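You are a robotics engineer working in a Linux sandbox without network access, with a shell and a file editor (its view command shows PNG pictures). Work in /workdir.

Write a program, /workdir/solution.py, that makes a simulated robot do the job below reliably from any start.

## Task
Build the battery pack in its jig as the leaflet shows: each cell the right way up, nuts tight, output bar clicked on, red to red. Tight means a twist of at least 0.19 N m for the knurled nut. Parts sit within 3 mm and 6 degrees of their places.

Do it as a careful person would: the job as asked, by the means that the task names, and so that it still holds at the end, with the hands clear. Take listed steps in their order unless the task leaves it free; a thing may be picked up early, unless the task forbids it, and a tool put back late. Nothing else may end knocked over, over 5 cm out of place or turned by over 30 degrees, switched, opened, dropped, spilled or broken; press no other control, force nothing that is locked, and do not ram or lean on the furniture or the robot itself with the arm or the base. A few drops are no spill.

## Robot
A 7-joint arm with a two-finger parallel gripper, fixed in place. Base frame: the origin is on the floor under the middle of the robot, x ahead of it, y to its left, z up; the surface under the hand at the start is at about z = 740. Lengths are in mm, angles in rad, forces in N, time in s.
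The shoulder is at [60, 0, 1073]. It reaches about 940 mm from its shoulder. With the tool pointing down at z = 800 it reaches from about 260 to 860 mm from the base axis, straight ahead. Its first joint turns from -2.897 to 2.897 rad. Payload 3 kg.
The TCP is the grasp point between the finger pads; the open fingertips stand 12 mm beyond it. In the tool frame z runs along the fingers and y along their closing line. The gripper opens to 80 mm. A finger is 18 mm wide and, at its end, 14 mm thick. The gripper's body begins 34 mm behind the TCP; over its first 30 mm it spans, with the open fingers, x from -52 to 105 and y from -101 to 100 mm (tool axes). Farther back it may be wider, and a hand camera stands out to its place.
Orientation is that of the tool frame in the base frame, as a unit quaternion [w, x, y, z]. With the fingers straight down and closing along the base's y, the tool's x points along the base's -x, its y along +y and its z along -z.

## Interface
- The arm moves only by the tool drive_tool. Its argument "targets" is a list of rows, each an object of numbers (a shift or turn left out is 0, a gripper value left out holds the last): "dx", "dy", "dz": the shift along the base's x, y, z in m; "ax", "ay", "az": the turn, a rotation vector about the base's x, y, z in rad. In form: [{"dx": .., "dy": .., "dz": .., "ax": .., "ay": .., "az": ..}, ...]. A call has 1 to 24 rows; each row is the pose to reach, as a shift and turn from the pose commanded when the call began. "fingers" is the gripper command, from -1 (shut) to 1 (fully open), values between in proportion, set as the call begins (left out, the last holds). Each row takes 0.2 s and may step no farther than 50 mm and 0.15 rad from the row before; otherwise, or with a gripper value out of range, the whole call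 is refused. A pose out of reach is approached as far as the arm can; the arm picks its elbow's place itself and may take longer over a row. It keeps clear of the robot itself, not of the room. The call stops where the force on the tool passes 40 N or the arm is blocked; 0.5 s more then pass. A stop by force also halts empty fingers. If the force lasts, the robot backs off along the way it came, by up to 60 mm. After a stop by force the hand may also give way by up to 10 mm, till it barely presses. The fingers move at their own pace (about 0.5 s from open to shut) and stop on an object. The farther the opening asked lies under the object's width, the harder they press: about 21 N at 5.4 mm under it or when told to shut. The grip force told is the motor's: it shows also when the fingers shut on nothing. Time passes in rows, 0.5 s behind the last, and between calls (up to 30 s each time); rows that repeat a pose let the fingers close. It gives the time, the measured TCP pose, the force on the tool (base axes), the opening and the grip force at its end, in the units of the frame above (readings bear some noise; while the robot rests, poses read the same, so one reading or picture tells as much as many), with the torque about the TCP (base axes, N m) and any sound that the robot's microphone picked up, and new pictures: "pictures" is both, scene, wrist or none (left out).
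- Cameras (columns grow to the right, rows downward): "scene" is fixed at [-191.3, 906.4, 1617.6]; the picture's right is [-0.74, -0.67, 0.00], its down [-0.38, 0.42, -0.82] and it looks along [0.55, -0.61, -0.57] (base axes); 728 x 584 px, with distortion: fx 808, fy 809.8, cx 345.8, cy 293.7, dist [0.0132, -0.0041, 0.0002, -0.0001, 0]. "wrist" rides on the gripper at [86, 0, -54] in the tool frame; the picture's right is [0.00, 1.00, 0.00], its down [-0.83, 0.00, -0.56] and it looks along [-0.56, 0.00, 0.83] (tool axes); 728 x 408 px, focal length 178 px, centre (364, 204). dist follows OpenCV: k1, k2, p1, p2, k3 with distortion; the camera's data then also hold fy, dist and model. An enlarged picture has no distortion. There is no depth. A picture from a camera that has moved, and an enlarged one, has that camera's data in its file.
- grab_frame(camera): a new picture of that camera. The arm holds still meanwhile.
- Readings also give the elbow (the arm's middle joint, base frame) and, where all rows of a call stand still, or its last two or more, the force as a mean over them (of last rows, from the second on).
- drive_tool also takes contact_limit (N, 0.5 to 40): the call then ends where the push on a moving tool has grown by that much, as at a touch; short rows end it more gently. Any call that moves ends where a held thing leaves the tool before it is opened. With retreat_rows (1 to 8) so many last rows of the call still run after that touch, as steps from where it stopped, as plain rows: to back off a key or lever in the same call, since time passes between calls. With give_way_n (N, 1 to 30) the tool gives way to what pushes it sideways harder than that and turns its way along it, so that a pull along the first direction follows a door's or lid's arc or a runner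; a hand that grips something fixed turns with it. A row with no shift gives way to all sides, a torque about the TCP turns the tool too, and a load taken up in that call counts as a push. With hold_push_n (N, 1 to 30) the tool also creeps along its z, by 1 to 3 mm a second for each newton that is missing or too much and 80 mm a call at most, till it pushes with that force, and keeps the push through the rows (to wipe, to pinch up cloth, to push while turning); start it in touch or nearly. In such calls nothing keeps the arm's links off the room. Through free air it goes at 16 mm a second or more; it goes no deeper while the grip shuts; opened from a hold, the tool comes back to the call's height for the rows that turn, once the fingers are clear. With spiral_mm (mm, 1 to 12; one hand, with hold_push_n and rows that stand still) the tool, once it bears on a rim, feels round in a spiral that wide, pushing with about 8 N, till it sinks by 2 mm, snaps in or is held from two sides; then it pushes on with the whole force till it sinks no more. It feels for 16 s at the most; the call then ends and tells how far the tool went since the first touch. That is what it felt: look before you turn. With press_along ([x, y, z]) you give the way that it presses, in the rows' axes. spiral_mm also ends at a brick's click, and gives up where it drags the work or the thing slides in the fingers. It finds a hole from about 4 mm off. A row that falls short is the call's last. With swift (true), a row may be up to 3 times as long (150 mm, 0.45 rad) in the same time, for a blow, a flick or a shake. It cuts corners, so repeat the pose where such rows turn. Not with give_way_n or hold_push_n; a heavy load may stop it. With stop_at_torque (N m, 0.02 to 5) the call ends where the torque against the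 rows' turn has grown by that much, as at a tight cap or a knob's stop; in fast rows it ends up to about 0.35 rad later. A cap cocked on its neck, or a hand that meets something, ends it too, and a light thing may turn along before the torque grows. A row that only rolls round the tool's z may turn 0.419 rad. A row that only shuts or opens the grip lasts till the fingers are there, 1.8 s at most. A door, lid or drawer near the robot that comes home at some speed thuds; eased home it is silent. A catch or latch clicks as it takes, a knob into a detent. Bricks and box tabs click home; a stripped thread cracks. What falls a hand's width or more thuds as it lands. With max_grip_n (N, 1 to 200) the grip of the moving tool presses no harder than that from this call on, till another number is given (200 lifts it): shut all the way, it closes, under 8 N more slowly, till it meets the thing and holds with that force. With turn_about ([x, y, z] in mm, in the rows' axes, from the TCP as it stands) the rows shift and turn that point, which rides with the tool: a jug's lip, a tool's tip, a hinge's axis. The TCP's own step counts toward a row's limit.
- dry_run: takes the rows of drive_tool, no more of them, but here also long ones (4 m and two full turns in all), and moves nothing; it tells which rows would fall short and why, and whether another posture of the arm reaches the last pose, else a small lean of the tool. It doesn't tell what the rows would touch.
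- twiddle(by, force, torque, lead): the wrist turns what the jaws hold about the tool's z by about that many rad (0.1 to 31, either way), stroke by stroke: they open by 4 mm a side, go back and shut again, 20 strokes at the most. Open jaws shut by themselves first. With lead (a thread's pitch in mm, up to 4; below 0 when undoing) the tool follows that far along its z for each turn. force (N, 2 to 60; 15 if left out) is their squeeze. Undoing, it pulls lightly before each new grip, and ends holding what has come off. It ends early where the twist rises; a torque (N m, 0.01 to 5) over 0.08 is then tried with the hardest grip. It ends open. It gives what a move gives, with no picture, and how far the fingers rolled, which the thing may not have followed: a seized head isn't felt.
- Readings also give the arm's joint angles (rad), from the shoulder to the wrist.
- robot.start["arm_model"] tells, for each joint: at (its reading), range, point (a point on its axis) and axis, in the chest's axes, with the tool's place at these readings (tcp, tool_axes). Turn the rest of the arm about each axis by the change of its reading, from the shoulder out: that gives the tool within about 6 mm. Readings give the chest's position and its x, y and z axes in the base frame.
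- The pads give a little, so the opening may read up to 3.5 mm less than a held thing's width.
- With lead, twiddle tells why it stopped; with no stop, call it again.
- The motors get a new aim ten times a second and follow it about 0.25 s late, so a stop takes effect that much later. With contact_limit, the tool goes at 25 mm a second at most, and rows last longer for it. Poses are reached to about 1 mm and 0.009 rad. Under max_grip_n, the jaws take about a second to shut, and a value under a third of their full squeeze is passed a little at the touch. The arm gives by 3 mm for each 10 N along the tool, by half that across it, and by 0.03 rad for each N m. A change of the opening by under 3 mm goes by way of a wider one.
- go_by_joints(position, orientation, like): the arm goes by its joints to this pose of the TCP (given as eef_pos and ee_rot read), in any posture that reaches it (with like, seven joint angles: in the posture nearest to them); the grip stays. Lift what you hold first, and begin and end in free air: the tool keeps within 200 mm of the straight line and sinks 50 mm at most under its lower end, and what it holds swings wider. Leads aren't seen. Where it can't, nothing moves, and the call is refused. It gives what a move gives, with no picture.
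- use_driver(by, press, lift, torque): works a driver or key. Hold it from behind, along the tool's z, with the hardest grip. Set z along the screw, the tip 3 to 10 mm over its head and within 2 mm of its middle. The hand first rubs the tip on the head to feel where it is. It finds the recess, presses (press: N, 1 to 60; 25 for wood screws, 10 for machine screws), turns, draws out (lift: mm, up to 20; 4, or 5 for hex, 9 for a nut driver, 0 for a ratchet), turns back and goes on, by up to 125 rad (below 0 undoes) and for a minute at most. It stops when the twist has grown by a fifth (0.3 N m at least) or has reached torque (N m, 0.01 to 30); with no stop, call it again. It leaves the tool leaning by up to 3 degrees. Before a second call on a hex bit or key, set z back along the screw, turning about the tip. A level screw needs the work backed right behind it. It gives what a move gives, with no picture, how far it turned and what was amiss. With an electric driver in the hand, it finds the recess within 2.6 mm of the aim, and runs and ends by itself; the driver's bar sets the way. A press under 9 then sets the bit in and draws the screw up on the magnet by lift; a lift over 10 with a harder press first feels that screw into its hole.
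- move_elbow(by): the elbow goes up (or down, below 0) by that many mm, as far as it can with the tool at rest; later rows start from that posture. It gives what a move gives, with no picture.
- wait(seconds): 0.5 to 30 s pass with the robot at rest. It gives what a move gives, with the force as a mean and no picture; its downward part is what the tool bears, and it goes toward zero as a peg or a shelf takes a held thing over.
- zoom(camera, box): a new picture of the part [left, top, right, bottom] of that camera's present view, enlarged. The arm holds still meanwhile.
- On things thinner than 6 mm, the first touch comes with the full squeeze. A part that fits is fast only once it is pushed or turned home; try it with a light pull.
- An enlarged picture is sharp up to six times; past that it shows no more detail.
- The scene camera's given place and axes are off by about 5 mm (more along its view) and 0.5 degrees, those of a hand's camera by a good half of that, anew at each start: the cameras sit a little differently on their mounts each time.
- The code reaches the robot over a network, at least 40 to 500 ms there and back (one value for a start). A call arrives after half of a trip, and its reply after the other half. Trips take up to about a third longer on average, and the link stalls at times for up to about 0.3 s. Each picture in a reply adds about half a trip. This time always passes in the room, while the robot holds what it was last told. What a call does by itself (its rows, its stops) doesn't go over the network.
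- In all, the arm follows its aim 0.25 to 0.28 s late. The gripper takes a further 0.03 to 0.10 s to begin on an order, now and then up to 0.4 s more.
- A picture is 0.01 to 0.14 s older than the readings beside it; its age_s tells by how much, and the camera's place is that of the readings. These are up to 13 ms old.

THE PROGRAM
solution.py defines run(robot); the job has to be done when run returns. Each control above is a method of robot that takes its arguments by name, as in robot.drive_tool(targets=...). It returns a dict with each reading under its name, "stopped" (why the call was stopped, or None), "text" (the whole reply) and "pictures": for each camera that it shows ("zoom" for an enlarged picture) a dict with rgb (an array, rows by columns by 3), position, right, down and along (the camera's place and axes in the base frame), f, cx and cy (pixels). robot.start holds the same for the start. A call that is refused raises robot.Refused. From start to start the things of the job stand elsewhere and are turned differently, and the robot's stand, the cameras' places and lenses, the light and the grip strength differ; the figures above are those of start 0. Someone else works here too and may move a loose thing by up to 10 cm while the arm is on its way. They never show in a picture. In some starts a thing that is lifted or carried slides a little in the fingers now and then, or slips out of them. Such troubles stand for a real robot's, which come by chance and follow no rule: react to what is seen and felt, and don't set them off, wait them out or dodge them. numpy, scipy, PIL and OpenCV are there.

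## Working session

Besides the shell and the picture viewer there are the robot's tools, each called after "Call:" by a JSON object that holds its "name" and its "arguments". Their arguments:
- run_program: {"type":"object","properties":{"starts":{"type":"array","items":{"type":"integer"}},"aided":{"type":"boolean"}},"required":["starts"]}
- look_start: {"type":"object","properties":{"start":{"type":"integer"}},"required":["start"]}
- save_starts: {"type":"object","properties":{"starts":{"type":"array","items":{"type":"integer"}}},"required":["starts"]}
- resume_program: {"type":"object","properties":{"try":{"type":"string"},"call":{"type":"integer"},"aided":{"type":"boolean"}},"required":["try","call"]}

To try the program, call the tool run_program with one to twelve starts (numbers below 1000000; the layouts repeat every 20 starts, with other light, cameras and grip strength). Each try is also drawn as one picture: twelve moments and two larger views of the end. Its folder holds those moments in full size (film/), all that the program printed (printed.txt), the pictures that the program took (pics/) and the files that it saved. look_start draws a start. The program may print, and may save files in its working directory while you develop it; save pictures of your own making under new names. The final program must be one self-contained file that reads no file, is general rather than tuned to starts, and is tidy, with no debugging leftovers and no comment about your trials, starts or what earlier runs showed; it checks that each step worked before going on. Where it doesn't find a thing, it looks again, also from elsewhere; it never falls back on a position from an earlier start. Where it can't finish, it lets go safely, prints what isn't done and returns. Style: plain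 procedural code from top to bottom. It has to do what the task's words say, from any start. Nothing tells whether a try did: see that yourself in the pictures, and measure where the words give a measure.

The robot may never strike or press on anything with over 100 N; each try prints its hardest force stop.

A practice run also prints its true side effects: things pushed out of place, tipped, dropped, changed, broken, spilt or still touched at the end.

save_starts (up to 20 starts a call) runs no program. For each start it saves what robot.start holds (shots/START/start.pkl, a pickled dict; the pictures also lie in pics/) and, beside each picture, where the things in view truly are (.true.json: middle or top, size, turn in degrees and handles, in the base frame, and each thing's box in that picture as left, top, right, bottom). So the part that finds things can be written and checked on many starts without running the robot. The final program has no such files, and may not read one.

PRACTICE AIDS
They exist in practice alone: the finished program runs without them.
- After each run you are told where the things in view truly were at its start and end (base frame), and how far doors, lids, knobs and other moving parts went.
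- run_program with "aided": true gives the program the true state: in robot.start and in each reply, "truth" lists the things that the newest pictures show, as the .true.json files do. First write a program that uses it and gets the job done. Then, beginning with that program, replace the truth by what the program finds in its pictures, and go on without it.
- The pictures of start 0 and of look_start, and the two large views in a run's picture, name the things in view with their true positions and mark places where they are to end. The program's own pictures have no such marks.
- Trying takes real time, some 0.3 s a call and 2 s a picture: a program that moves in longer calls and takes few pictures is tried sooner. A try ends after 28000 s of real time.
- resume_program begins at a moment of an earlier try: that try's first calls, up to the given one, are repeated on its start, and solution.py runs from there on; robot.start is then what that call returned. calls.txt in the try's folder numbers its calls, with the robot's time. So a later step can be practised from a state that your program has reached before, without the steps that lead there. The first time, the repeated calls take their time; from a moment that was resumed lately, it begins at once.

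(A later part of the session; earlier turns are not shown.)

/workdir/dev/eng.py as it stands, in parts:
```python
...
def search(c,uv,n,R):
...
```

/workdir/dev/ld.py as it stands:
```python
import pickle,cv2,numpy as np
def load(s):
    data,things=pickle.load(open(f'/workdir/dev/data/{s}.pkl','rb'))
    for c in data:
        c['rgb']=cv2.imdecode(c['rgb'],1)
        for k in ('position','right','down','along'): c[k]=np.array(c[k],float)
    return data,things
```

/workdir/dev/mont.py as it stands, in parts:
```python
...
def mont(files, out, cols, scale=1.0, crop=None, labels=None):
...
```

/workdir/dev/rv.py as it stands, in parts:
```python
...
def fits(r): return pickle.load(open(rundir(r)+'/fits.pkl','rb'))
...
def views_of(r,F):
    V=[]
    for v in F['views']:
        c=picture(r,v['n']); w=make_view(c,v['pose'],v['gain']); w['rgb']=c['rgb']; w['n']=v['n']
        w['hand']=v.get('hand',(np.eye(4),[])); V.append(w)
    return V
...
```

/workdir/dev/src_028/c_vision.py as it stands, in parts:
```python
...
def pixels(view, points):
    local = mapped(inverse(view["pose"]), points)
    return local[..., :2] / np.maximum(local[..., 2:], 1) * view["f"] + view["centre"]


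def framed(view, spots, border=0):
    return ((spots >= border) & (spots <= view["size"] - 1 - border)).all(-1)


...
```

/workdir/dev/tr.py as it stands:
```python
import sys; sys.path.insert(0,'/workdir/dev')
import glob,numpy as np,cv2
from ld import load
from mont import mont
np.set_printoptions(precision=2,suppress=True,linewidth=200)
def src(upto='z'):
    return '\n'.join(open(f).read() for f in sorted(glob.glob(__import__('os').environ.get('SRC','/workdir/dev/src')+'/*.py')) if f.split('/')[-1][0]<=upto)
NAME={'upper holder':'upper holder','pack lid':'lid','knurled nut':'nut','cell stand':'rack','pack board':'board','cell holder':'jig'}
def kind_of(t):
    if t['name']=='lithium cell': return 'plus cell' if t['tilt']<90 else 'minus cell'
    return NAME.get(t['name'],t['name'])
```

View /tmp/a.png

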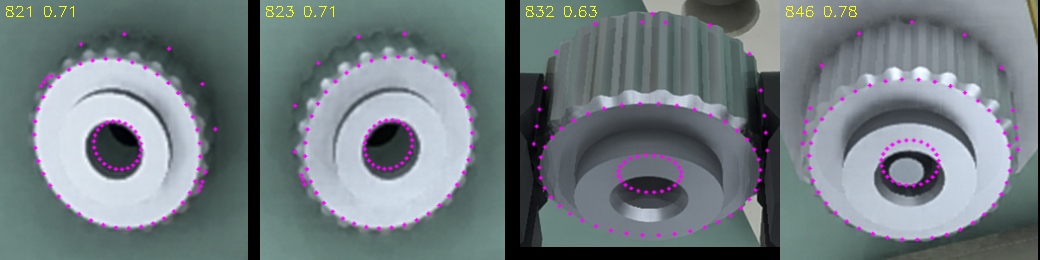

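```bash
cd /workdir; export OMP_NUM_THREADS=1; grep "^\[823 .*fit pin_down" runs/028_start51/log.txt | head -n 3 | cut -c1-190;  grep "^\[823 .*fit pin_down" runs/028_start51/log.txt | grep -E "tilt 1[5-8][0-9]\." | cut -c1-190; cat dev/t_pin3.py; cat dev/sv.py; for s in 56 59; do grep -E "DROP|survey ->" runs/028_start$s/log.txt | sed -E 's/leaflet[^;]*;//; s/ (tilt|yaw) -?[0-9.]+//g; s/ err \[[^]]*\] true//g' | cut -c1-200 | tail -n 22 | head -n 8; done
```

```text
[823 1685s]   fit pin_down [821, 823] nut 0.69 moved [-0.4 -0.  -0.3] [ 0.4  0.8 -1.6] [ 431.7 -220.3  737.4] tilt 0.9 yaw -7.9 err [-0.2 -0.4 -2.1] true tilt 180 yaw 130.0
[823 1685s]   fit pin_down [821, 823] nut 0.68 moved [-0.   0.3 -0.8] [0.9 0.2 0.1] [ 431.7 -220.3  737.5] tilt 0.8 yaw -7.6 err [-0.2 -0.4 -2. ] true tilt 180 yaw 130.0
[823 1685s]   fit pin_down [821, 823] nut 0.43 moved [-0.6  0.3 -1.6] [-1.  -5.2  0.9] [ 431.6 -220.2  754.4] tilt 175.5 yaw -5.5 err [ 0.2 -0.3 -0.1] true tilt 180 yaw 130.0
[823 1685s]   fit pin_down [821, 823] nut 0.43 moved [-0.6  0.3 -1.6] [-1.  -5.2  0.9] [ 431.6 -220.2  754.4] tilt 175.5 yaw -5.5 err [ 0.2 -0.3 -0.1] true tilt 180 yaw 130.0
import sys,time; sys.path.insert(0,'/workdir/dev')
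from rv import *
# args: run:call ... or run (all); re-runs pin_down on the recorded views
for spec in sys.argv[1:]:
    r,*ns=spec.split(':'); L=open(rundir(r)+'/log.txt').read(); seen=set(); out=[]; n=0; low=[]
    for F in fits(r):
        key=tuple(v['n'] for v in F['views'])
        if F['who']!='pin_down' or key in seen or ns and str(key[1]) not in ns: continue
        seen.add(key); W=views_of(r,F); th=dict(kind=F['kind'],pose=F['start'],fixed=False); rig=rig_of(F)
        m=re.search(r'fit pin_down \[%d, %d\].* err \[([^\]]*)\] true tilt (\S+)'%key,L); c=mapped(F['pose'],SHAPES[F['kind']]['middle'])-np.array(m[1].split(),float)
        ok=pin_down(rig,W,th); a=refit(rig,W,th,th['pose'],[1e-3]*6,search=.5)[0]; e=middle_of(th)-c; lk=likeness(W,th['kind'],th['pose'][None])[0]
        tilt=angle(th['pose'][:3,2],UP); tt=float(m[2]); tt=180-tt if 'minus' in F['kind'] else tt; n+=1; low.append((round(float(lk),2),F['kind'][:4]))
        if ns or not ok or np.linalg.norm(e)>2.5 or abs(tilt-tt)>4: out.append(f"{key[1]} {F['kind'][:5]}{'' if ok else ' FAIL'} a{a*100:.0f} c{lk*100:.0f} e{np.hypot(*e[:2]):.1f}/{e[2]:.1f} t{tilt:.0f}/{tt:.0f}")
    print(r,n,'; '.join(out),'| low',sorted(low)[:2],flush=True)
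from rv import *
def survey_views(r,k=0):
    """six survey views of a run with the calibrated mount"""
    ns=[int(l.split()[0]) for l in open(rundir(r)+'/calls.txt') if l.strip().endswith('zoom')][:6]
    import os
    f=f'/workdir/dev/data/mount_{r}.p'
    M=pickle.load(open(f,'rb')) if os.path.exists(f) else None
    S=[F for F in fits(r) if F['who'] in ('survey','find_leaflet')]
    V=[]
    for i,n in enumerate(ns):
        c=picture(r,n)
        g=np.float32(PALETTE["table"][0] / np.median(picture(r,ns[0])["rgb"].reshape(-1, 3), axis=0))
        v=make_view(c,camera_pose(c)@M if M is not None else S[0]['views'][i]['pose'] if S else camera_pose(c),g); v['hand']=(np.eye(4),[]); v['n']=n; v['rgb']=c['rgb']; V.append(v)
    return V,ldata(int(r.split('start')[1])%20)[1]
def layout_views(s,n=3):
    data,things=ldata(s)
    g=np.array(PALETTE['table'][0],np.float32)/np.median(np.vstack([c['rgb'].reshape(-1,3) for c in data[:3]]),0).astype(np.float32)
    V=[]
    for c in data[:n]:
        v=make_view(c,camera_pose(c),g); v['hand']=(np.eye(4),[]); v['rgb']=c['rgb']; V.append(v)
    return V,things
[255 523s] survey -> minus cell [548.9  79.6 750.4];  rack [545.  368.9 740. ] ; lid [ 673.8 -144.6  754.2]; upper holder [711.3 271.1 740.1]; output bar [600.1 -96.7 745.9]; blue bus bar [477.1 -85.6
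[335 682s] DROP black bus bar [571.  79. 870.] from jig [  0. -41. 130.]
[356 713s] survey -> black bus bar [569.7  79.3 820.6];  rack [544.9 369.2 740. ] ; lid [ 673.7 -144.7  754. ]; output bar [600.1 -96.8 745.5]; blue bus bar [477.1 -85.8 746. ]; red bus bar [ 487.5 -2
[420 849s] survey ->  rack [545.  369.1 740.1] ; lid [ 673.7 -144.5  754. ]; output bar [600.2 -96.6 745.6]; nut [ 571.8 -206.   745.6]; nut [ 601.5 -363.8  739.9] (41.6s)
[438 900s] survey ->  rack [545.  369.  739.8] ; lid [ 673.9 -144.7  753.7]; output bar [600.3 -96.7 745.3]; nut [ 571.9 -206.1  745.3]; nut [ 601.7 -364.2  739.8] (23.7s)
[456 949s] survey ->  rack [545.  369.2 740.2] ; lid [ 673.9 -144.5  753.9]; output bar [600.3 -96.4 745.6]; nut [ 572.  -205.8  745.5]; nut [ 601.8 -363.9  739.9] (48.7s)
[474 1000s] survey ->  rack [545.  369.2 739.9] ; lid [ 673.9 -144.5  753.9]; output bar [600.2 -96.6 745.5]; nut [ 571.9 -205.9  745.6]; nut [ 601.8 -363.8  739.8]; red bus bar [572.4 157.2 826.6] (2
[496 1058s] survey ->  rack [544.9 369.  740.2] ; lid [ 673.8 -144.7  753.9]; output bar [600.3 -96.7 745.3]; nut [ 571.9 -206.   745.4]; nut [ 601.6 -364.1  739.9] (52.7s)
[407 890s] DROP blue bus bar [620.  71. 900.] from jig [ -0.   1. 160.]
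[428 929s] survey -> blue bus bar [618.9  70.9 821. ];  rack [619.4 325.2 740.8] ; lid [ 756.  -189.3  755.2]; output bar [ 670.5 -118.8  745.4]; red bus bar [ 532.9 -386.   739.8]; nut [ 678.9 -255.2
[478 1039s] DROP lid [620.  72. 861.] from jig [  1.   1. 121.]
[499 1078s] survey -> lid [619.6  70.7 827.8];  rack [619.5 325.3 740.7] ; output bar [ 670.6 -118.8  745.3]; nut [ 678.9 -255.2  746.2]; nut [ 672.9 -370.5  740.5] (10.6s)
[521 1129s] DROP nut [619. -12. 858.] from jig [ -0. -82. 118.]
[545 1180s] survey -> nut [618.7 -11.6 837.7];  rack [619.4 325.2 740.9] ; output bar [ 670.4 -118.7  745.6]; nut [ 672.7 -370.2  740.6] (12.2s)
[594 1283s] DROP output bar [629.  32. 900.] from jig [  9. -39. 160.]
[615 1320s] survey ->  rack [619.5 325.2 740.7]  (21.7s)
```

```bash
cd /workdir; export OMP_NUM_THREADS=1; cat > dev/crop.py <<'E'
"""crop.py out.png size run:call:x,y,z ... : crops of the six survey views ending at that call round a point"""
from rv import *
def sviews(r,call):
    F=next(F for F in fits(r) if F['who'] in('candidates','find_leaflet') and F['views'][-1]['n']==call); return views_of(r,F),F
def crop(v,p,half,size):
    c=pixels(v,np.array(p,float)); s=half*v['f']/np.linalg.norm(v['pose'][:3,3]-p)
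    if not framed(v,c): return None
    M=np.array([[size/2/s,0,size/2-c[0]*size/2/s],[0,size/2/s,size/2-c[1]*size/2/s]])
    return cv2.warpAffine(v['rgb'][...,::-1].astype(np.uint8),M,(size,size),flags=cv2.INTER_CUBIC)
if __name__=='__main__':
    ims=[];lab=[]
    for spec in sys.argv[3:]:
        r,call,p=spec.split(':'); V,F=sviews(r,int(call)); p=np.array(p.split(','),float)
        C=[(v['n'],crop(v,p,75,int(sys.argv[2]))) for v in V]; C=[c for c in C if c[1] is not None][:6]
        C+=[(0,np.zeros_like(C[0][1]))]*(6-len(C)) if C else []
        ims+=[c[1] for c in C]; lab+=[f'{r[-2:]} {c[0]}' for c in C]
    mont(ims,sys.argv[1],6,1.0,labels=lab)
E
for s in 47 48 51 54; do echo $s; grep -E "survey ->" runs/028_start$s/log.txt | cut -d' ' -f1 | tr -d '[' | tr '\n' ' '; echo; grep -E "DROP|\] install" runs/028_start$s/log.txt | sed -E 's/ [0-9]+s\]//; s/\(.*//; s/ from jig.*//; s/install /I /; s/ cell//' | tr -d '\n' | cut -c1-900; echo; done
```

```text
47
26 144 175 197 219 241 263 285 307 422 557 579 601 623 645 667 689 711 733 755 777 799 821 843 865 951 1010 1072 1135 1183 1205 1241 1285 
[26 I plus [56 I plus [84 I plus [110 I plus [123 DROP plus [644. 306. 929.][447 I minus [478 I minus [507 I minus [535 I minus [870 I upper holder [897 I black bus bar [925 I blue bus bar [977 I red bus bar [989 DROP red bus bar [611. -76. 899.][1038 I lid [1051 DROP lid [712. -71. 899.][1098 I nut [1114 DROP nut [622.  89. 890.][1161 I nut [1220 DROP nut [621. 252. 870.][1245 I output bar [1264 DROP output bar [620. 169. 870.]

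48
26 83 115 172 194 212 234 256 274 296 314 332 354 372 390 412 430 448 466 517 550 572 594 616 638 660 682 715 777 795 817 839 861 883 905 923 945 967 989 1011 1033 1055 1077 1108 1139 1176 1212 1310 1380 1417 1443 1465 1487 1542 1570 1598 1642 
[26 I plus [54 I plus [94 DROP plus [580. 202. 932.][136 I plus [151 DROP plus [649.  56. 896.][176 I plus [467 I minus [488 I minus [694 DROP minus [710. 274. 882.][735 I minus [759 I minus [1082 I upper holder [1155 DROP upper holder [669.  -2. 890.][1180 I black bus bar [1191 DROP black bus bar [ 637. -188.  900.][1234 I blue bus bar [1269 I red bus bar [1289 DROP red bus bar [669. 111. 870.][1314 I lid [1340 I nut [1359 DROP nut [675.  -8. 865.][1384 I nut [1396 DROP nut [ 776. -238.  900.][1508 I output bar [1521 DROP output bar [670.  70. 872.]

51
25 55 124 228 451 570 622 680 776 819 882 909 939 967 996 1027 1055 1085 1114 1146 1168 1190 1212 1243 1265 
[25 I plus [77 I plus [195 I plus [207 DROP plus [634. 396. 932.][321 I plus [369 I minus [392 I minus [416 I minus [430 DROP minus [601. 128. 852.][455 I minus [478 I upper holder [508 I black bus bar [533 I blue bus bar [549 DROP blue bus bar [620. 168. 900.][593 I red bus bar [648 I lid [707 I nut [726 DROP nut [620.  88. 859.][741 I nut [755 DROP nut [584. -96. 901.][846 I output bar [861 DROP output bar [672. 137. 901.]

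54
25 110 132 180 202 220 242 260 278 300 318 336 354 372 390 408 426 444 504 561 587 605 627 649 667 685 707 729 747 769 791 809 831 853 875 915 952 1012 1047 1069 1145 1224 1306 1336 
[25 I plus [50 I plus [78 I plus [89 DROP plus [553.  90. 930.][162 I plus [445 I minus [468 I minus [483 DROP minus [587. 132. 930.][525 I minus [540 DROP minus [548.  28. 920.][565 I minus [880 I upper holder [894 DROP upper holder [569.  69. 881.][919 I black bus bar [931 DROP black bus bar [ 533. -145.  900.][975 I blue bus bar [991 DROP blue bus bar [556.  72. 901.][1016 I red bus bar [1090 I lid [1111 I nut [1124 DROP nut [579. -48. 899.][1191 I nut [1203 DROP nut [608. -59. 898.][1271 I output bar [1285 DROP output bar [547.  30. 900.]
```

```bash
cd /workdir; export OMP_NUM_THREADS=1; python3 dev/crop.py /tmp/a.png 170 028_start56:420:517,-319,752 028_start59:615:689,42,754 028_start54:875:611,185,756 028_start54:875:170,77,724 028_start47:601:873,332,751 028_start51:1212:731,208,753 028_start48:1077:578,314,751
```

```text
(no output)
```

View /tmp/a.png

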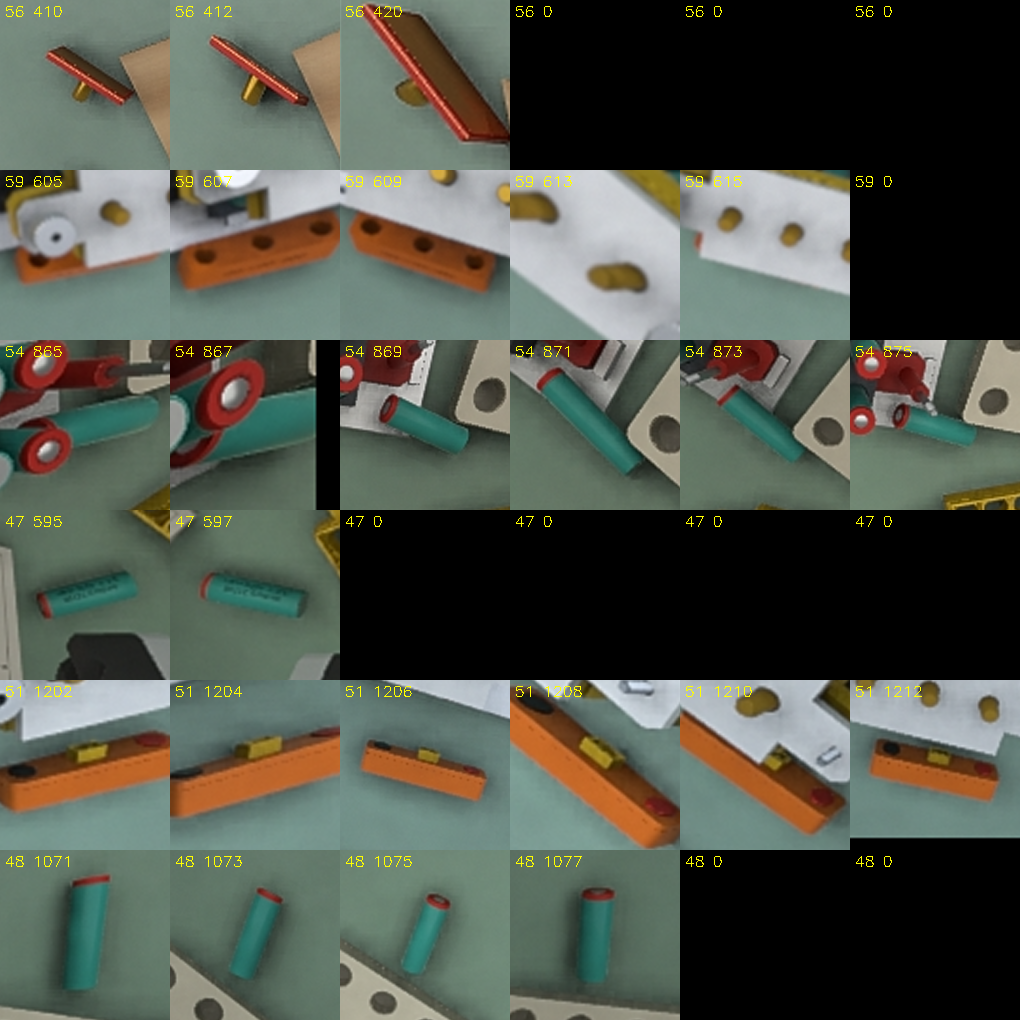

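```bash
cd /workdir; python3 - <<'E'
import re,glob
n=0
for f in sorted(glob.glob('runs/02[0238]_*/log.txt')):
    L=open(f).read().split('\n')
    for i,l in enumerate(L):
        if re.search(r'!! (pick|insert|put_down) .*(not in the fingers|left the tool)',l) and not any('DROP' in x for x in L[i-6:i]):
            p=next(x for x in L[i::-1] if '. drive' in x); pos=re.search(r'\} (\[[^]]*\])',p).group(1)
            k=next(x for x in L[i::-1] if re.search(r'\] pick ',x)); kind=re.search(r'pick ([a-z ]+) ',k).group(1)
            nxt=next((x for x in L[i:] if 'pin_down -> (np.True_' in x),'')
            m=re.search(r"'(\[[^]]*\] tilt \S+)",nxt)
            print(f.split('/')[1][:3]+f.split('start')[1][:2],l.split(']')[0][1:].split()[0],l.split('!! ')[1].split()[0],kind,'since pick',int(l[1:].split()[0])-int(k[1:].split()[0]),pos,'left' if 'left the tool' in p else '','->',m and m.group(1))
E
```

```text
02010 211 put_down minus since pick 10 [629.7, -142.6, 930.3] left -> [664.2  37.2 743.4] tilt 80.0
02011 326 insert red bus since pick 8 [491.6, -193.9, 901.8] left -> [ 508.  -202.   746.2] tilt 0.0
0207/ 144 insert minus since pick 9 [601.8, 194.7, 930.8] left -> [594.7 369.2 759.3] tilt 0.0Traceback (most recent call last):
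  File "<stdin>", line 8, in <module>
AttributeError: 'NoneType' object has no attribute 'group'
```

```bash
cd /workdir; ls; ls dev dev/src; wc -l dev/src/*.py; cat dev/make.sh; cat dev/src/a_head.py dev/src/b_models.py
```

```text
__pycache__
dev
pics
runs
shots
solution.py
start0
dev:
base.py
cal1.npy
cal1.py
cal2.py
collect_motion.py
crop.py
data
debug.py
eng.py
f_black.png
f_blue.png
f_cellm.png
f_cellp.png
f_lid.png
f_nut.png
f_out.png
f_red.png
f_upper.png
fin_a.png
fin_b.png
geo.py
geo2.py
ld.py
m1.png
m2.png
m3.png
make.sh
mont.py
rv.py
src
src_022
src_028
sub.py
sv.py
t_cal.py
t_dbg.py
t_dims.py
t_fall.py
t_hand.py
t_hunt.py
t_nudge.py
t_pin.py
t_pin2.py
t_pin3.py
t_plan.py
t_rigs.py
t_survey.py
t_vis.py
tr.py
util.py
x_curve.py
x_drop.py
x_leaf.py
x_pull.py
x_torque.py
x_torque_run.py

dev/src:
a_head.py
b_models.py
c_vision.py
d_motion.py
e_look.py
f_plan.py
g_act.py
h_run.py
   95 dev/src/a_head.py
  215 dev/src/b_models.py
  240 dev/src/c_vision.py
  147 dev/src/d_motion.py
  260 dev/src/e_look.py
  160 dev/src/f_plan.py
  265 dev/src/g_act.py
   71 dev/src/h_run.py
 1453 total
#!/bin/bash
cd /workdir
for f in dev/src/*.py; do cat $f; echo; done | cat -s | python3 -c "
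import sys,re
s=sys.stdin.read().rstrip()+'\n'
s=re.sub(r'\n\n(def |class |# -----)',r'\n\n\n\1',s)
s=re.sub(r'(# -----[^\n]*)\n\n\n',r'\1\n\n',s)
s=re.sub(r'(\n    [^\n]*)\n\n([A-Z_]+ = |# [A-Z])',r'\1\n\n\n\2',s)
sys.stdout.write(s)" > solution.py
[ "$1" = final ] || cat dev/debug.py $1 >> solution.py
python3 -m py_compile solution.py && wc -l solution.py
"""Builds the battery pack in its jig: cells, upper holder, bus bars, lid, nuts, output bar.

Lengths are in mm. A pose is a 4 x 4 matrix in the base frame. Every part has its origin in the
middle of its foot, with z up; the jig has its x axis pointing to the red post.
"""
import re
from functools import cache
from itertools import product
from operator import itemgetter
from types import SimpleNamespace

import cv2
import numpy as np
from scipy.spatial import ConvexHull, cKDTree
from scipy.spatial.transform import Rotation

UP = np.array([0.0, 0.0, 1.0])
SHOULDER = np.array([60.0, 0.0, 1073.0])
first = itemgetter(0)


# ---------------------------------------------------------------- geometry

def frame(at=(0, 0, 0), turn=(0, 0, 0)):
    pose = np.eye(4)
    pose[:3, :3] = Rotation.from_rotvec(turn).as_matrix()
    pose[:3, 3] = at
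    return pose


def spin(degrees, axis=UP):
    return frame(turn=np.radians(degrees) * np.asarray(axis, float))


def inverse(pose):
    return np.linalg.inv(pose)


def mapped(pose, points):
    return np.asarray(points, float) @ pose[:3, :3].T + pose[:3, 3]


def placed(poses, points):
    """The points under each of many poses."""
    return points @ poses[:, :3, :3].transpose(0, 2, 1) + poses[:, None, :3, 3]


def within(area, points):
    """Which points lie over a convex area, given by the equations of its sides."""
    return (points[:, :2] @ area[:, :2].T + area[:, 2]).max(1) < 0


def raised(pose, by):
    return frame((0, 0, by)) @ pose


def unit(vector):
    return vector / np.maximum(np.linalg.norm(vector, axis=-1, keepdims=True), 1e-9)


def turn_between(start, end):
    return Rotation.from_matrix(end[:3, :3] @ start[:3, :3].T).as_rotvec()


def swing(start, end):
    """The smallest turn that takes one unit vector to another."""
    axis = np.cross(start, end)
    return frame(turn=unit(axis) * np.arctan2(np.linalg.norm(axis), np.dot(start, end)))


def angle(one, other):
    return np.degrees(np.arccos(np.clip(np.dot(one, other), -1, 1)))


def apart(one, other):
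    """The distance of two poses seen from above."""
    return np.linalg.norm(one[:2, 3] - other[:2, 3])


def bearing(point):
    return np.degrees(np.arctan2(point[1] - SHOULDER[1], point[0] - SHOULDER[0]))


def radius(point):
    return np.linalg.norm(point[:2] - SHOULDER[:2])


def polar(distance, degrees, z):
    return mapped(spin(degrees), [distance, 0, z]) + [*SHOULDER[:2], 0]


def hand_pose(at, yaw, lean=0.0):
    """Fingers down, the camera trailing the heading yaw; lean points the fingers along it."""
    return frame(at) @ spin(yaw) @ spin(180 - lean, (0, 1, 0))


# ---------------------------------------------------------------- shapes of the things

def rectangle(half_x, half_y, x=0.0, y=0.0):
    return [(x - half_x, y - half_y), (x + half_x, y - half_y),
            (x + half_x, y + half_y), (x - half_x, y + half_y)]


def circle(r, x=0.0, y=0.0):
    around = np.radians(np.arange(0, 360, 22.5))
    return np.c_[x + r * np.cos(around), y + r * np.sin(around)]


def hull(corners, colour=None):
    corners = np.asarray(corners, float)
    planes = np.unique(ConvexHull(corners).equations.round(6), axis=0)
    return {"planes": planes, "corners": corners, "colour": colour, "opaque": np.ptp(corners[:, 2]) > 1}


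def block(outline, bottom, top, colour=None):
    return hull([(*corner, z) for corner in outline for z in (bottom, top)], colour)


def mark(outline, z, colour=None):
    return block(outline, z - 0.1, z + 0.1, colour)


def line(start, end, count, rounding=0.0):
    """Edge samples: rows of a point, the edge's direction and the radius it is rounded with."""
    start, end = np.array(start, float), np.array(end, float)
    shares = np.linspace(0, 1, count + 2)[1:-1, None]
    return np.c_[start + (end - start) * shares, np.tile([*unit(end - start), rounding], (count, 1))]


def rod(r, bottom, top, x=0.0, count=8):
    return line((x, 0, bottom), (x, 0, top), count, r)


def loop(outline, z, pitch, rounding=0.0):
    sides = zip(outline, [*outline[1:], outline[0]])
    return np.vstack([line((*a, z), (*b, z), max(2, int(np.hypot(*np.subtract(b, a)) / pitch)), rounding)
                      for a, b in sides])


def ring(r, z, x=0.0, y=0.0, count=24, rounding=0.0):
    around = (np.arange(count) + 0.5) * 2 * np.pi / count
    cos, sin = np.cos(around), np.sin(around)
    return np.c_[x + r * cos, y + r * sin, np.full(count, z), -sin, cos, 0 * sin, np.full(count, rounding)]


def crossing(solid, origins, directions, shrink=0.0):
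    """Where each ray enters and leaves a convex solid; it misses if it leaves first."""
    normals, offsets = solid["planes"][:, :3], solid["planes"][:, 3]
    rate = np.broadcast_to(directions @ normals.T, (len(origins), len(normals)))
    reach = -(origins @ normals.T + offsets + shrink) / np.where(abs(rate) < 1e-9, 1e-9, rate)
    entering = rate <= -1e-9
    return np.where(entering, reach, -np.inf).max(1), np.where(entering, np.inf, reach).min(1)


def hidden(points, eye, solids, shrink=0.5):
    covered = np.zeros(len(points), bool)
    for solid in solids:
        enter, leave = crossing(solid, points, eye - points, shrink)
        covered |= np.maximum(enter, 0) < np.minimum(leave, 1)
    return covered


def surface(solids, pitch):
    """Points spread over the solids' faces, for judging clearances."""
    clouds = []
    for solid in solids:
        corners = solid["corners"]
        for a, b, c in corners[ConvexHull(corners).simplices]:
            steps = int(max(np.linalg.norm([b - a, c - a, c - b], axis=1)) / pitch * 1.5) + 1
            u, v = np.mgrid[:steps + 1, :steps + 1].reshape(2, -1, 1) / steps
            clouds.append((a + u * (b - a) + v * (c - a))[(u + v)[:, 0] < 1.001])
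    cloud = np.vstack([solid["corners"] for solid in solids] + clouds)
    return cloud[np.unique(np.round(cloud / pitch * 1.5), axis=0, return_index=True)[1]]


def shape(solids, edges, repeat=180, pitch=4):
    """The model of a thing that looks the same every `repeat` degrees, or all round for 0."""
    corners = np.vstack([solid["corners"] for solid in solids])
    middle = (corners.min(0) + corners.max(0)) / 2
    return {"solids": solids, "edges": np.vstack(edges), "groups": edges, "repeat": repeat,
            "corners": corners, "middle": middle, "cloud": surface(solids, pitch),
            "anchor": np.vstack(edges)[:, :3].mean(0),
            "span": np.linalg.norm(corners - middle, axis=1).max(), "height": corners[:, 2].max()}


HOLES = [(x, y) for x in (40.5, 13.5, -13.5, -40.5) for y in (21, -21)]
STUDS = (-82, 82)
PINS = (-40.5, 0, 40.5)
LID_TOP = 91.7
TIGHT = 0.19
EARS = [(96, -11), (96, 11), (90, 17), (-90, 17), (-96, 11), (-96, -11), (-90, -17), (90, -17)]
HALF_PLATE = [(57, -36), (57, -17), (90, -17), (96, -11), (96, 11), (90, 17), (57, 17), (57, 36)]
PLATE = HALF_PLATE + [(-x, -y) for x, y in HALF_PLATE]


def jig_shape():
    solids = [block(rectangle(111, 51), 0, 5, "white"), block(rectangle(57, 36), 5, 27, "slate")]
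    solids += [mark(circle(12, x, y), 27) for x, y in HOLES]
    for x, colour in zip(STUDS, ("black", "red")):
        solids += [block(rectangle(19.5, 17, np.sign(x) * 76.5), 5, 15, colour),
                   block(circle(7, x), 15, 66, colour), block(circle(3, x), 66, 105.4)]
    edges = [loop(rectangle(57, 36), 27, 6)] + [ring(12, 27, x, y) for x, y in HOLES]
    edges += [rod(3, 72, 100, x) for x in STUDS] + [rod(6.9, 30, 62, x) for x in STUDS]
    return shape(solids, edges, repeat=360)


def cell_shape(plus_up):
    if plus_up:
        solids = [block(circle(10.5), 0, 66, "teal"), block(circle(10.5), 66, 69.5, "red"),
                  block(circle(4.8), 69.5, 70, "metal"), mark(circle(8.8), 0, "metal")]
        edges = [ring(10.0, 69.5, count=36), ring(4.8, 69.4), ring(10.4, 65.5, count=16), ring(10.25, 0.3, count=16), ring(8.8, 0)]
    else:
        solids = [block(circle(10.5), 4, 70, "teal"), block(circle(10.5), 0.5, 4), mark(circle(8.8), 70, "metal")]
        edges = [ring(10.0, 70), ring(8.8, 70, count=36), ring(10.4, 4, count=16), ring(10, 0.4, count=16), ring(4.8, 0.6)]
    return shape(solids, edges + [rod(10.5, 16, 65, count=16)], repeat=0, pitch=3)


def holder_shape():
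    solids = [block(rectangle(57, 36), 0, 13, "yellow"), block(EARS, 0, 13, "yellow")]
    solids += [block(rectangle(55, 1.25, 0, y), 13, 18, "yellow") for y in (-34.15, 34.15)]
    solids += [block(rectangle(1, 34, x), 13, 18, "yellow") for x in (-54, -27, 27, 54)]
    solids += [mark(circle(11, x, y), 13, "not yellow") for x, y in HOLES]
    edges = [loop(PLATE, 0, 7), loop(PLATE, 13, 7), loop(rectangle(53.1, 32.9), 18, 7)]
    edges += [line((x, -32, 18), (x, 32, 18), 9) for x in (-28, -26, 26, 28)]
    edges += [ring(11, 13, x, y, 14) for x, y in HOLES] + [ring(3.3, 13, x, 0, 12) for x in STUDS]
    return shape(solids, edges, pitch=3)


def bar_shape(colour):
    half = 25 if colour == "blue" else 11.85
    solids = [block(rectangle(half, 32), 0, 6, colour), block(circle(5.9), 6, 27, "brass")]
    edges = [loop(rectangle(half - 1.2, 30.7), 5, 3, 1.2), loop(rectangle(half - 0.9, 31), 0.6, 3, 0.7),
             ring(4.5, 26.85, count=32), rod(5.9, 9, 23)]
    for y in (-20, 20) * (colour != "blue"):
        strokes = [rectangle(5.6, 1.35, 0, y)] + [rectangle(1.35, 5.6, 0, y)] * (colour == "red")
        solids += [mark(stroke, 6.6) for stroke in strokes]
        signs = np.vstack([loop(stroke, 6.7, 1.5) for stroke in strokes])
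        edges += [signs[np.abs(signs[:, :2] - (0, y)).max(1) > 2]]
    return shape(solids, edges, pitch=3)


def lid_shape():
    solids = [block(rectangle(57, 36), 0, 5, "white"), block(EARS, 0, 5, "white")]
    solids += [mark(circle(7, x), 5, "not white") for x in PINS]
    edges = [loop(PLATE, z, 5) for z in (0, 5)]
    edges += [ring(7, 5, x) for x in PINS] + [ring(3.3, 5, x, 0, 12) for x in STUDS]
    return shape(solids, edges, pitch=3)


def nut_shape():
    solids = [mark(circle(3.35), 15), mark(circle(3.35), 0), block(circle(12.4), 4, 15), block(circle(7), 0, 4)]
    solids += [mark(circle(r), z, "metal") for r, z in ((11.8, 14.95), (11.8, 4), (7, 0.05))]
    edges = [ring(11.75, 15, count=40), ring(3.35, 15), ring(12.6, 4, count=12), rod(12.8, 5, 14, count=3),
             ring(7, 0, count=16), ring(3.35, 0)]
    return shape(solids, edges, repeat=0, pitch=3)


def output_shape():
    solids = [block(rectangle(54, 13), 0, 21, "orange"), block(rectangle(8.5, 4.75), 21, 29, "yellow"),
              block(circle(8, 40.5), 21, 22.3, "red"), block(circle(8, -40.5), 21, 22.3, "black")]
    edges = [line((-48, y, z), (48, y, z), 20) for y in (-13, 13) for z in (0, 21)]
    edges += [line((x, -7, z), (x, 7, z), 6) for x in (-54, 54) for z in (0, 21)]
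    edges += [ring(8, 22.3, x) for x in (-40.5, 40.5)] + [loop(rectangle(8.5, 4.75), 29, 2)]
    return shape(solids, edges, repeat=360, pitch=3)


def rack_shape():
    holes = [(x, y) for x in (-70.5, -23.5, 23.5, 70.5) for y in (-28, 28)]
    solids = [block(rectangle(92.5, 50), 0, 19, "beige")] + [mark(circle(13, x, y), 19) for x, y in holes]
    edges = [line((-82, y, 19), (82, y, 19), 24) for y in (-50, 50)]
    edges += [line((x, -40, 19), (x, 40, 19), 12) for x in (-92.5, 92.5)]
    return shape(solids, edges, pitch=5)


def leaflet_shape():
    sheet = hull([(x, y, z) for x, z in ((0, 0), (150, 265), (193, 0)) for y in (-210, 210)], "white")
    edges = [line((0, -210, 1), (0, 210, 1), 40)] + [line((0, y, 1), (100, y, 177), 20) for y in (-210, 210)]
    return shape([sheet], edges, repeat=360, pitch=12)


SHAPES = {"leaflet": leaflet_shape(), "jig": jig_shape(), "rack": rack_shape(),
          "lid": lid_shape(), "upper holder": holder_shape(), "output bar": output_shape(),
          "blue bus bar": bar_shape("blue"), "red bus bar": bar_shape("red"),
          "black bus bar": bar_shape("black"), "plus cell": cell_shape(True),
          "minus cell": cell_shape(False), "nut": nut_shape()}


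# Spots at the red end of the things that have one.
RED_ENDS = {"output bar": ring(4, 22.3, 40.5), "plus cell": np.vstack([ring(8, z) for z in (65, 68, 71)]),
            "minus cell": np.vstack([ring(8, z) for z in (5, 2, -1)])}

# What lies on the table: kind, count, usual height over the table, and by how many degrees it may be tipped.
INVENTORY = [("rack", 1, 0, []), ("lid", 1, 11, [0]), ("upper holder", 1, 2, [0]), ("output bar", 1, 4, [0, 90]),
             ("blue bus bar", 1, 3, [0, 25, 132]), ("red bus bar", 1, 3, [0, 25, 106]),
             ("black bus bar", 1, 3, [0, 25, 106]), ("plus cell", 4, 3, [0, 30, 60, 90]),
             ("minus cell", 4, 4, [0, 30, 60, 90]), ("nut", 2, 4, [0, 40, 90, 180])]


def hand_boxes(opening):
    """The hand as boxes in its own frame, each a middle and half sizes; the fingers come first."""
    fingers = [((0, side * (opening + thick) / 2, z), (9, thick / 2, half))
               for thick, z, half in ((14, 3, 9), (20, -10, 4), (26, -24, 10)) for side in (1, -1)]
    body = [((0, 0, -72), (32, 101, 38)), ((-42, 0, -67), (10, 45, 33)),
            ((68, 0, -62), (37, 25, 28)), ((0, 0, -185), (55, 55, 75))]
    return np.array(fingers + body, float)


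def hand_corners(opening):
    signs = np.mgrid[-1:2:2, -1:2:2, -1:2:2].reshape(3, -1).T
    return np.vstack([middle + signs * half for middle, half in hand_boxes(opening)])
```

```bash
cd /workdir; cat dev/src/c_vision.py
```

```text
# ---------------------------------------------------------------- finding things in pictures

# Colour once the picture is balanced on the table, tolerance in tint, tolerance in brightness.
PALETTE = {"table": ((110, 128, 118), 0.06, 0.7), "white": ((175, 175, 177), 0.08, 0.45),
           "metal": ((150, 151, 155), 0.075, 0.6), "beige": ((128, 125, 115), 0.055, 0.45),
           "wood": ((136, 115, 89), 0.12, 0.5), "slate": ((72, 74, 82), 0.13, 0.45),
           "black": ((32, 32, 33), 0.2, 0.6), "red": ((146, 44, 42), 0.35, 0.7),
           "orange": ((163, 84, 32), 0.25, 0.7), "yellow": ((150, 122, 33), 0.28, 0.9),
           "brass": ((130, 100, 32), 0.35, 1.0), "blue": ((41, 68, 129), 0.3, 0.8),
           "teal": ((32, 90, 82), 0.4, 0.9)}


def tint(rgb):
    logs = np.log(np.asarray(rgb, np.float32) + 8)
    return np.stack([logs[..., 0] - logs[..., 1], logs[..., 2] - logs[..., 1], logs.max(-1)], -1)


def camera_pose(picture):
    pose = frame(picture["position"])
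    axes = np.c_[picture["right"], picture["down"], picture["along"]]
    pose[:3, :3] = Rotation.from_matrix(axes).as_matrix()
    return pose


def make_view(picture, pose, gain):
    rgb = picture["rgb"] * gain
    glare = np.clip((picture["rgb"].min(2, keepdims=True) - np.float32(225)) / 20, 0, 1)
    rgb += glare * (rgb.max(2, keepdims=True) - rgb)
    return {"pose": pose, "f": picture["f"], "centre": np.array([picture["cx"], picture["cy"]]) - 0.5,
            "size": np.array(rgb.shape[1::-1]), "maps": {},
            "tint": tint(cv2.GaussianBlur(rgb, (0, 0), 0.6)),
            "smooth": cv2.GaussianBlur(np.sqrt(rgb * 255), (0, 0), 0.9)}


def pixels(view, points):
    local = mapped(inverse(view["pose"]), points)
    return local[..., :2] / np.maximum(local[..., 2:], 1) * view["f"] + view["centre"]


def framed(view, spots, border=0):
    return ((spots >= border) & (spots <= view["size"] - 1 - border)).all(-1)


def colour_at(view, colour, points):
    """How much each point looks like the colour (0 to 1), and whether it is in the picture."""
    name = colour.split()[-1]
    if name not in view["maps"]:
        rgb, tint_room, light_room = PALETTE[name]
        off = (((view["tint"] - tint(rgb)) / np.float32([tint_room, tint_room, light_room])) ** 2).sum(-1)
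        view["maps"][name] = 1 / (1 + off ** 3)
    spots = pixels(view, points)
    inside = framed(view, spots)
    column, row = np.moveaxis((spots * inside[..., None] + 0.5).astype(int), -1, 0)
    value = view["maps"][name][row, column]
    return (value if colour == name else 1 - value) * inside, inside


def share_of(views, colour, points):
    """For each set of points, how much of what the views show of it has the colour."""
    value, inside = np.sum([colour_at(view, colour, points) for view in views], axis=(0, -1))
    return value / (inside + points.shape[-2] / 4)


@cache
def looks(kind, facing):
    """Sample points by colour for the thing seen from a direction, with a halo of other colour."""
    model = SHAPES[kind]
    span, axes = model["span"], swing(UP, unit(np.array(facing) + 1e-6))
    pitch = min(span, 14 + span / 3) / 12
    grid = np.mgrid[-span - 9:span + 9:pitch, -span - 9:span + 9:pitch].reshape(2, -1).T
    origins = mapped(axes, np.c_[grid, np.full(len(grid), span)]) + model["middle"]
    spans = np.array([crossing(solid, origins, -axes[:3, 2]) for solid in model["solids"]])
    depths = np.where(spans[:, 0] < spans[:, 1], spans[:, 0], np.inf)
    depth, hit = depths.min(0), np.isfinite(depths.min(0))
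    colours = np.array([solid["colour"] or "" for solid in model["solids"]], object)[depths.argmin(0)]
    main = next(solid["colour"] for solid in model["solids"] if solid["colour"])
    if (colours[hit] != "").mean() < 0.3:
        colours[colours == ""] = main
    gap, nearest = cKDTree(grid[hit]).query(grid)
    halo = (gap > 2.5) & (gap < 3.5 + 1.5 * pitch)
    colours[halo] = "not " + main
    depth[halo] = depth[hit][nearest[halo]] + 2
    groups = []
    for name in sorted(set(colours[hit | halo]) - {""}):
        chosen = np.flatnonzero((hit | halo) & (colours == name))
        weight = np.sqrt(len(chosen))
        chosen = np.random.default_rng(0).permutation(chosen)[:int(3 * weight)]
        groups.append((name, origins[chosen] - depth[chosen, None] * axes[:3, 2], weight))
    return groups


def colour_match(view, groups, poses):
    total, seen, weights = 0, 0, sum(weight for _, _, weight in groups)
    for colour, points, weight in groups:
        value, inside = colour_at(view, colour, placed(poses, points))
        total += weight * np.log(0.03 + value.sum(1) / np.maximum(inside.sum(1), 1))
        seen += weight * inside.mean(1)
    return np.exp(total / weights) * np.minimum(1, seen / weights / 0.8) ** 2


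def likeness(views, kind, poses):
    """How well the colours agree with each pose (0 to 1): the mean of the two best views."""
    middles, scores = poses[:, :3] @ [*SHAPES[kind]["middle"], 1], np.zeros((len(views), len(poses)))
    for view, row in zip(views, scores):
        facings = np.round(3 * np.einsum("nij,ni->nj", poses[:, :3, :3], unit(view["pose"][:3, 3] - middles)))
        codes = np.where(framed(view, pixels(view, middles)), facings @ (1, 7, 49), 0)
        for code in set(codes) - {0}:
            chosen = codes == code
            row[chosen] = colour_match(view, looks(kind, tuple(facings[chosen][0])), poses[chosen])
    return np.sort(scores, axis=0)[-2:].mean(0)


def nudged(pose, pivot, steps):
    """The pose after each row of steps: a shift and a turn about the pivot."""
    moves = np.tile(np.eye(4), (len(steps), 1, 1))
    moves[:, :3, :3] = Rotation.from_rotvec(steps[:, 3:]).as_matrix()
    moves[:, :3, 3] = pivot + steps[:, :3] - moves[:, :3, :3] @ pivot
    return moves @ pose


def climb(views, kind, pose, spread, axes=np.eye(3)):
    """Improves a pose by colour; spread tells how far to search along and about the axes."""
    pivot, both = mapped(pose, SHAPES[kind]["anchor"]), np.kron(np.eye(2), axes.T)
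    random, mean, spread = np.random.default_rng(0), np.zeros(6), np.array(spread, float)
    for _ in range(5):
        steps = mean + random.normal(size=(120, 6)) * spread
        best = steps[np.argsort(likeness(views, kind, nudged(pose, pivot, steps @ both)))[-10:]]
        mean, spread = best.mean(0), 0.65 * best.std(0) + 0.3 * spread
    pose = nudged(pose, pivot, mean[None] @ both)
    return likeness(views, kind, pose)[0], pose[0]


def hunt(views, kind, rest, area, most):
    """Searches an area for the thing resting as `rest` at any heading; gives (score, pose) pairs."""
    groups = [group for group in looks(kind, tuple(np.round(3 * rest[2, :3]))) if "not" not in group[0]]
    colour, points, _ = max(groups, key=itemgetter(2))
    points = mapped(rest, points)
    middle = points.mean(0)
    size = np.linalg.norm(points - middle, axis=1).max()
    pitch = np.clip(size / 9, 4, 22)
    grid = np.mgrid[150:1050:pitch, -700:800:pitch, 0:1].reshape(3, -1).T
    grid = grid[within(area, grid)]
    core, halo = (ring(r, middle[2], count=8)[:, :3] for r in (min(size / 2, 11 if size < 100 else 45), size + 8))
    hints = np.array([colour_at(view, colour, grid[:, None] + core)[0].mean(1) for view in views])
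    keep = hints.max(0) > 0.3
    grid, hints = grid[keep], hints[:, keep]
    hints *= [1 - 0.8 * colour_at(view, colour, grid[:, None] + halo)[0].mean(1) for view in views]
    grid = grid[np.argsort(-np.sort(hints, axis=0)[-2:].sum(0))[:700]]
    headings = np.arange(0, (SHAPES[kind]["repeat"] if rest[2, 2] > 0.99 else 360) or 1, 15)
    turned = np.array([spin(heading) @ frame(-middle * (1, 1, 0)) @ rest for heading in headings])
    spots, poses = np.repeat(grid, len(headings), axis=0), np.tile(turned, (len(grid), 1, 1))
    poses[:, :3, 3] += spots
    scores, found = likeness(views, kind, poses), []
    while len(found) < most and scores.max(initial=0) > 0.3:
        best = scores.argmax()
        found.append((scores[best], poses[best]))
        scores[np.linalg.norm(spots - spots[best], axis=1) < max(15, 0.6 * size)] = 0
    return found


def edges_seen(kind, eye):
    """The edge samples that show from a place in the thing's frame; rounded ones only as outlines."""
    model = SHAPES[kind]
    rounded = model["edges"][model["edges"][:, 6] > 0]
    samples = np.vstack([model["edges"], rounded * (1, 1, 1, -1, -1, -1, 1)])
    rays, rounding = unit(samples[:, :3] - eye), samples[:, 6:]
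    samples[:, :3] += rounding * unit(np.cross(rays, samples[:, 3:6]))
    return samples[~hidden(samples[:, :3] + 2.5 * rays * (rounding > 0), eye, model["solids"])]


def unblocked(points, eye, blockers):
    clear = np.ones(len(points), bool)
    for place, solids in blockers:
        back = inverse(place)
        clear &= ~hidden(mapped(back, points), mapped(back, eye), solids, -0.7)
    return clear


def edge_equations(view, kind, pose, reach, pivot):
    """For each visible edge sample: how it moves with the pose, how far off the picture's edge is and
    whether there is one. Also the picture's scale, and how many samples would show but for other things.
    """
    eye = view["pose"][:3, 3]
    samples = edges_seen(kind, mapped(inverse(pose), eye))
    points = mapped(pose, samples[:, :3])
    spots = pixels(view, points)
    due = framed(view, spots, 4) & unblocked(points, eye, [view["hand"]])
    visible = due & unblocked(points, eye, view["neighbours"])
    if visible.sum() < 6:
        return np.zeros((0, 6)), np.zeros(0), np.zeros(0, bool), 1.0, due.sum()
    points, spots = points[visible], spots[visible]
    along = unit(pixels(view, points + 0.1 * samples[visible, 3:6] @ pose[:3, :3].T) - spots)
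    across = along[:, ::-1] * (-1, 1)
    scale = view["f"] / ((points - eye) @ view["pose"][:3, 2])
    room = max(2.0, reach * np.median(scale))
    steps = np.arange(-room - 1.5, room + 1.6, 0.5)
    lanes = spots[:, None] + across[:, None] * steps[:, None]
    profile = sum(cv2.remap(view["smooth"], (lanes + along[:, None] * shift).astype(np.float32), None,
                            cv2.INTER_LINEAR, borderMode=cv2.BORDER_REPLICATE) for shift in (-1.5, 0, 1.5))
    slope = np.linalg.norm(profile[:, 2:] - profile[:, :-2], axis=2) / 3
    before, here, after, steps = slope[:, :-2], slope[:, 1:-1], slope[:, 2:], steps[2:-2]
    merit = np.minimum(here, 14) * ((here >= after) & (here > before)) * np.exp(-1.4 * (steps / room) ** 2)
    pick = np.arange(len(spots)), merit.argmax(1)
    bend = np.minimum(before[pick] - 2 * here[pick] + after[pick], -1e-6)
    offsets = steps[pick[1]] + np.clip(0.25 * (before[pick] - after[pick]) / bend, -0.5, 0.5)
    depthward = ((spots - view["centre"]) * across).sum(1) / view["f"]
    pull = np.c_[across, -depthward] @ view["pose"][:3, :3].T * scale[:, None]
    found = (merit[pick] > 0) & (here[pick] > 2.5)
    return np.c_[pull, np.cross(points - pivot, pull)], offsets, found, np.median(scale), due.sum()


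def robust_step(rows, offsets, tolerance, stiffness, drift):
    """Least squares that discounts outliers, with a spring holding the answer near a prior."""
    step = np.zeros(len(drift))
    for loosen in (3, 2, 1.3, 1, 1):
        weights = 1 / (1 + ((rows @ step - offsets) / (tolerance * loosen)) ** 2) / tolerance ** 2
        weighted = rows.T * weights / 8
        step = np.linalg.solve(weighted @ rows + stiffness, weighted @ offsets - stiffness @ drift)
    return step


def fit(views, kind, pose, leeway, axes=np.eye(3), search=4):
    """Fits the thing's edges to the pictures; gives the share of edges that agree, and the pose.

    leeway tells how far the answer is expected to lie from the given pose, along and about the axes,
    and search how far aside the edges are looked for.
    """
    both = np.kron(np.eye(2), axes)
    stiffness, drift = both @ np.diag(np.array(leeway, float) ** -2) @ both.T, np.zeros(6)
    for reach in np.geomspace(search, 0.5, 1 + round(2 * np.log2(2 * search))):
        pivot = mapped(pose, SHAPES[kind]["anchor"])
        parts = [edge_equations(view, kind, pose, reach, pivot) for view in views]
        rows, offsets, found = (np.concatenate([part[k] for part in parts]) for k in range(3))
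        tolerance = np.concatenate([np.full(len(part[1]), max(0.5, reach * part[3] / 6)) for part in parts])
        step = robust_step(rows[found], offsets[found], tolerance[found], stiffness, drift)
        pose, drift = nudged(pose, pivot, step[None])[0], drift + step
    agree = found & (abs(rows @ step - offsets) < 2.2 * tolerance)
    return agree.sum() / max(len(agree), 0.7 * sum(part[4] for part in parts), 30), pose
```

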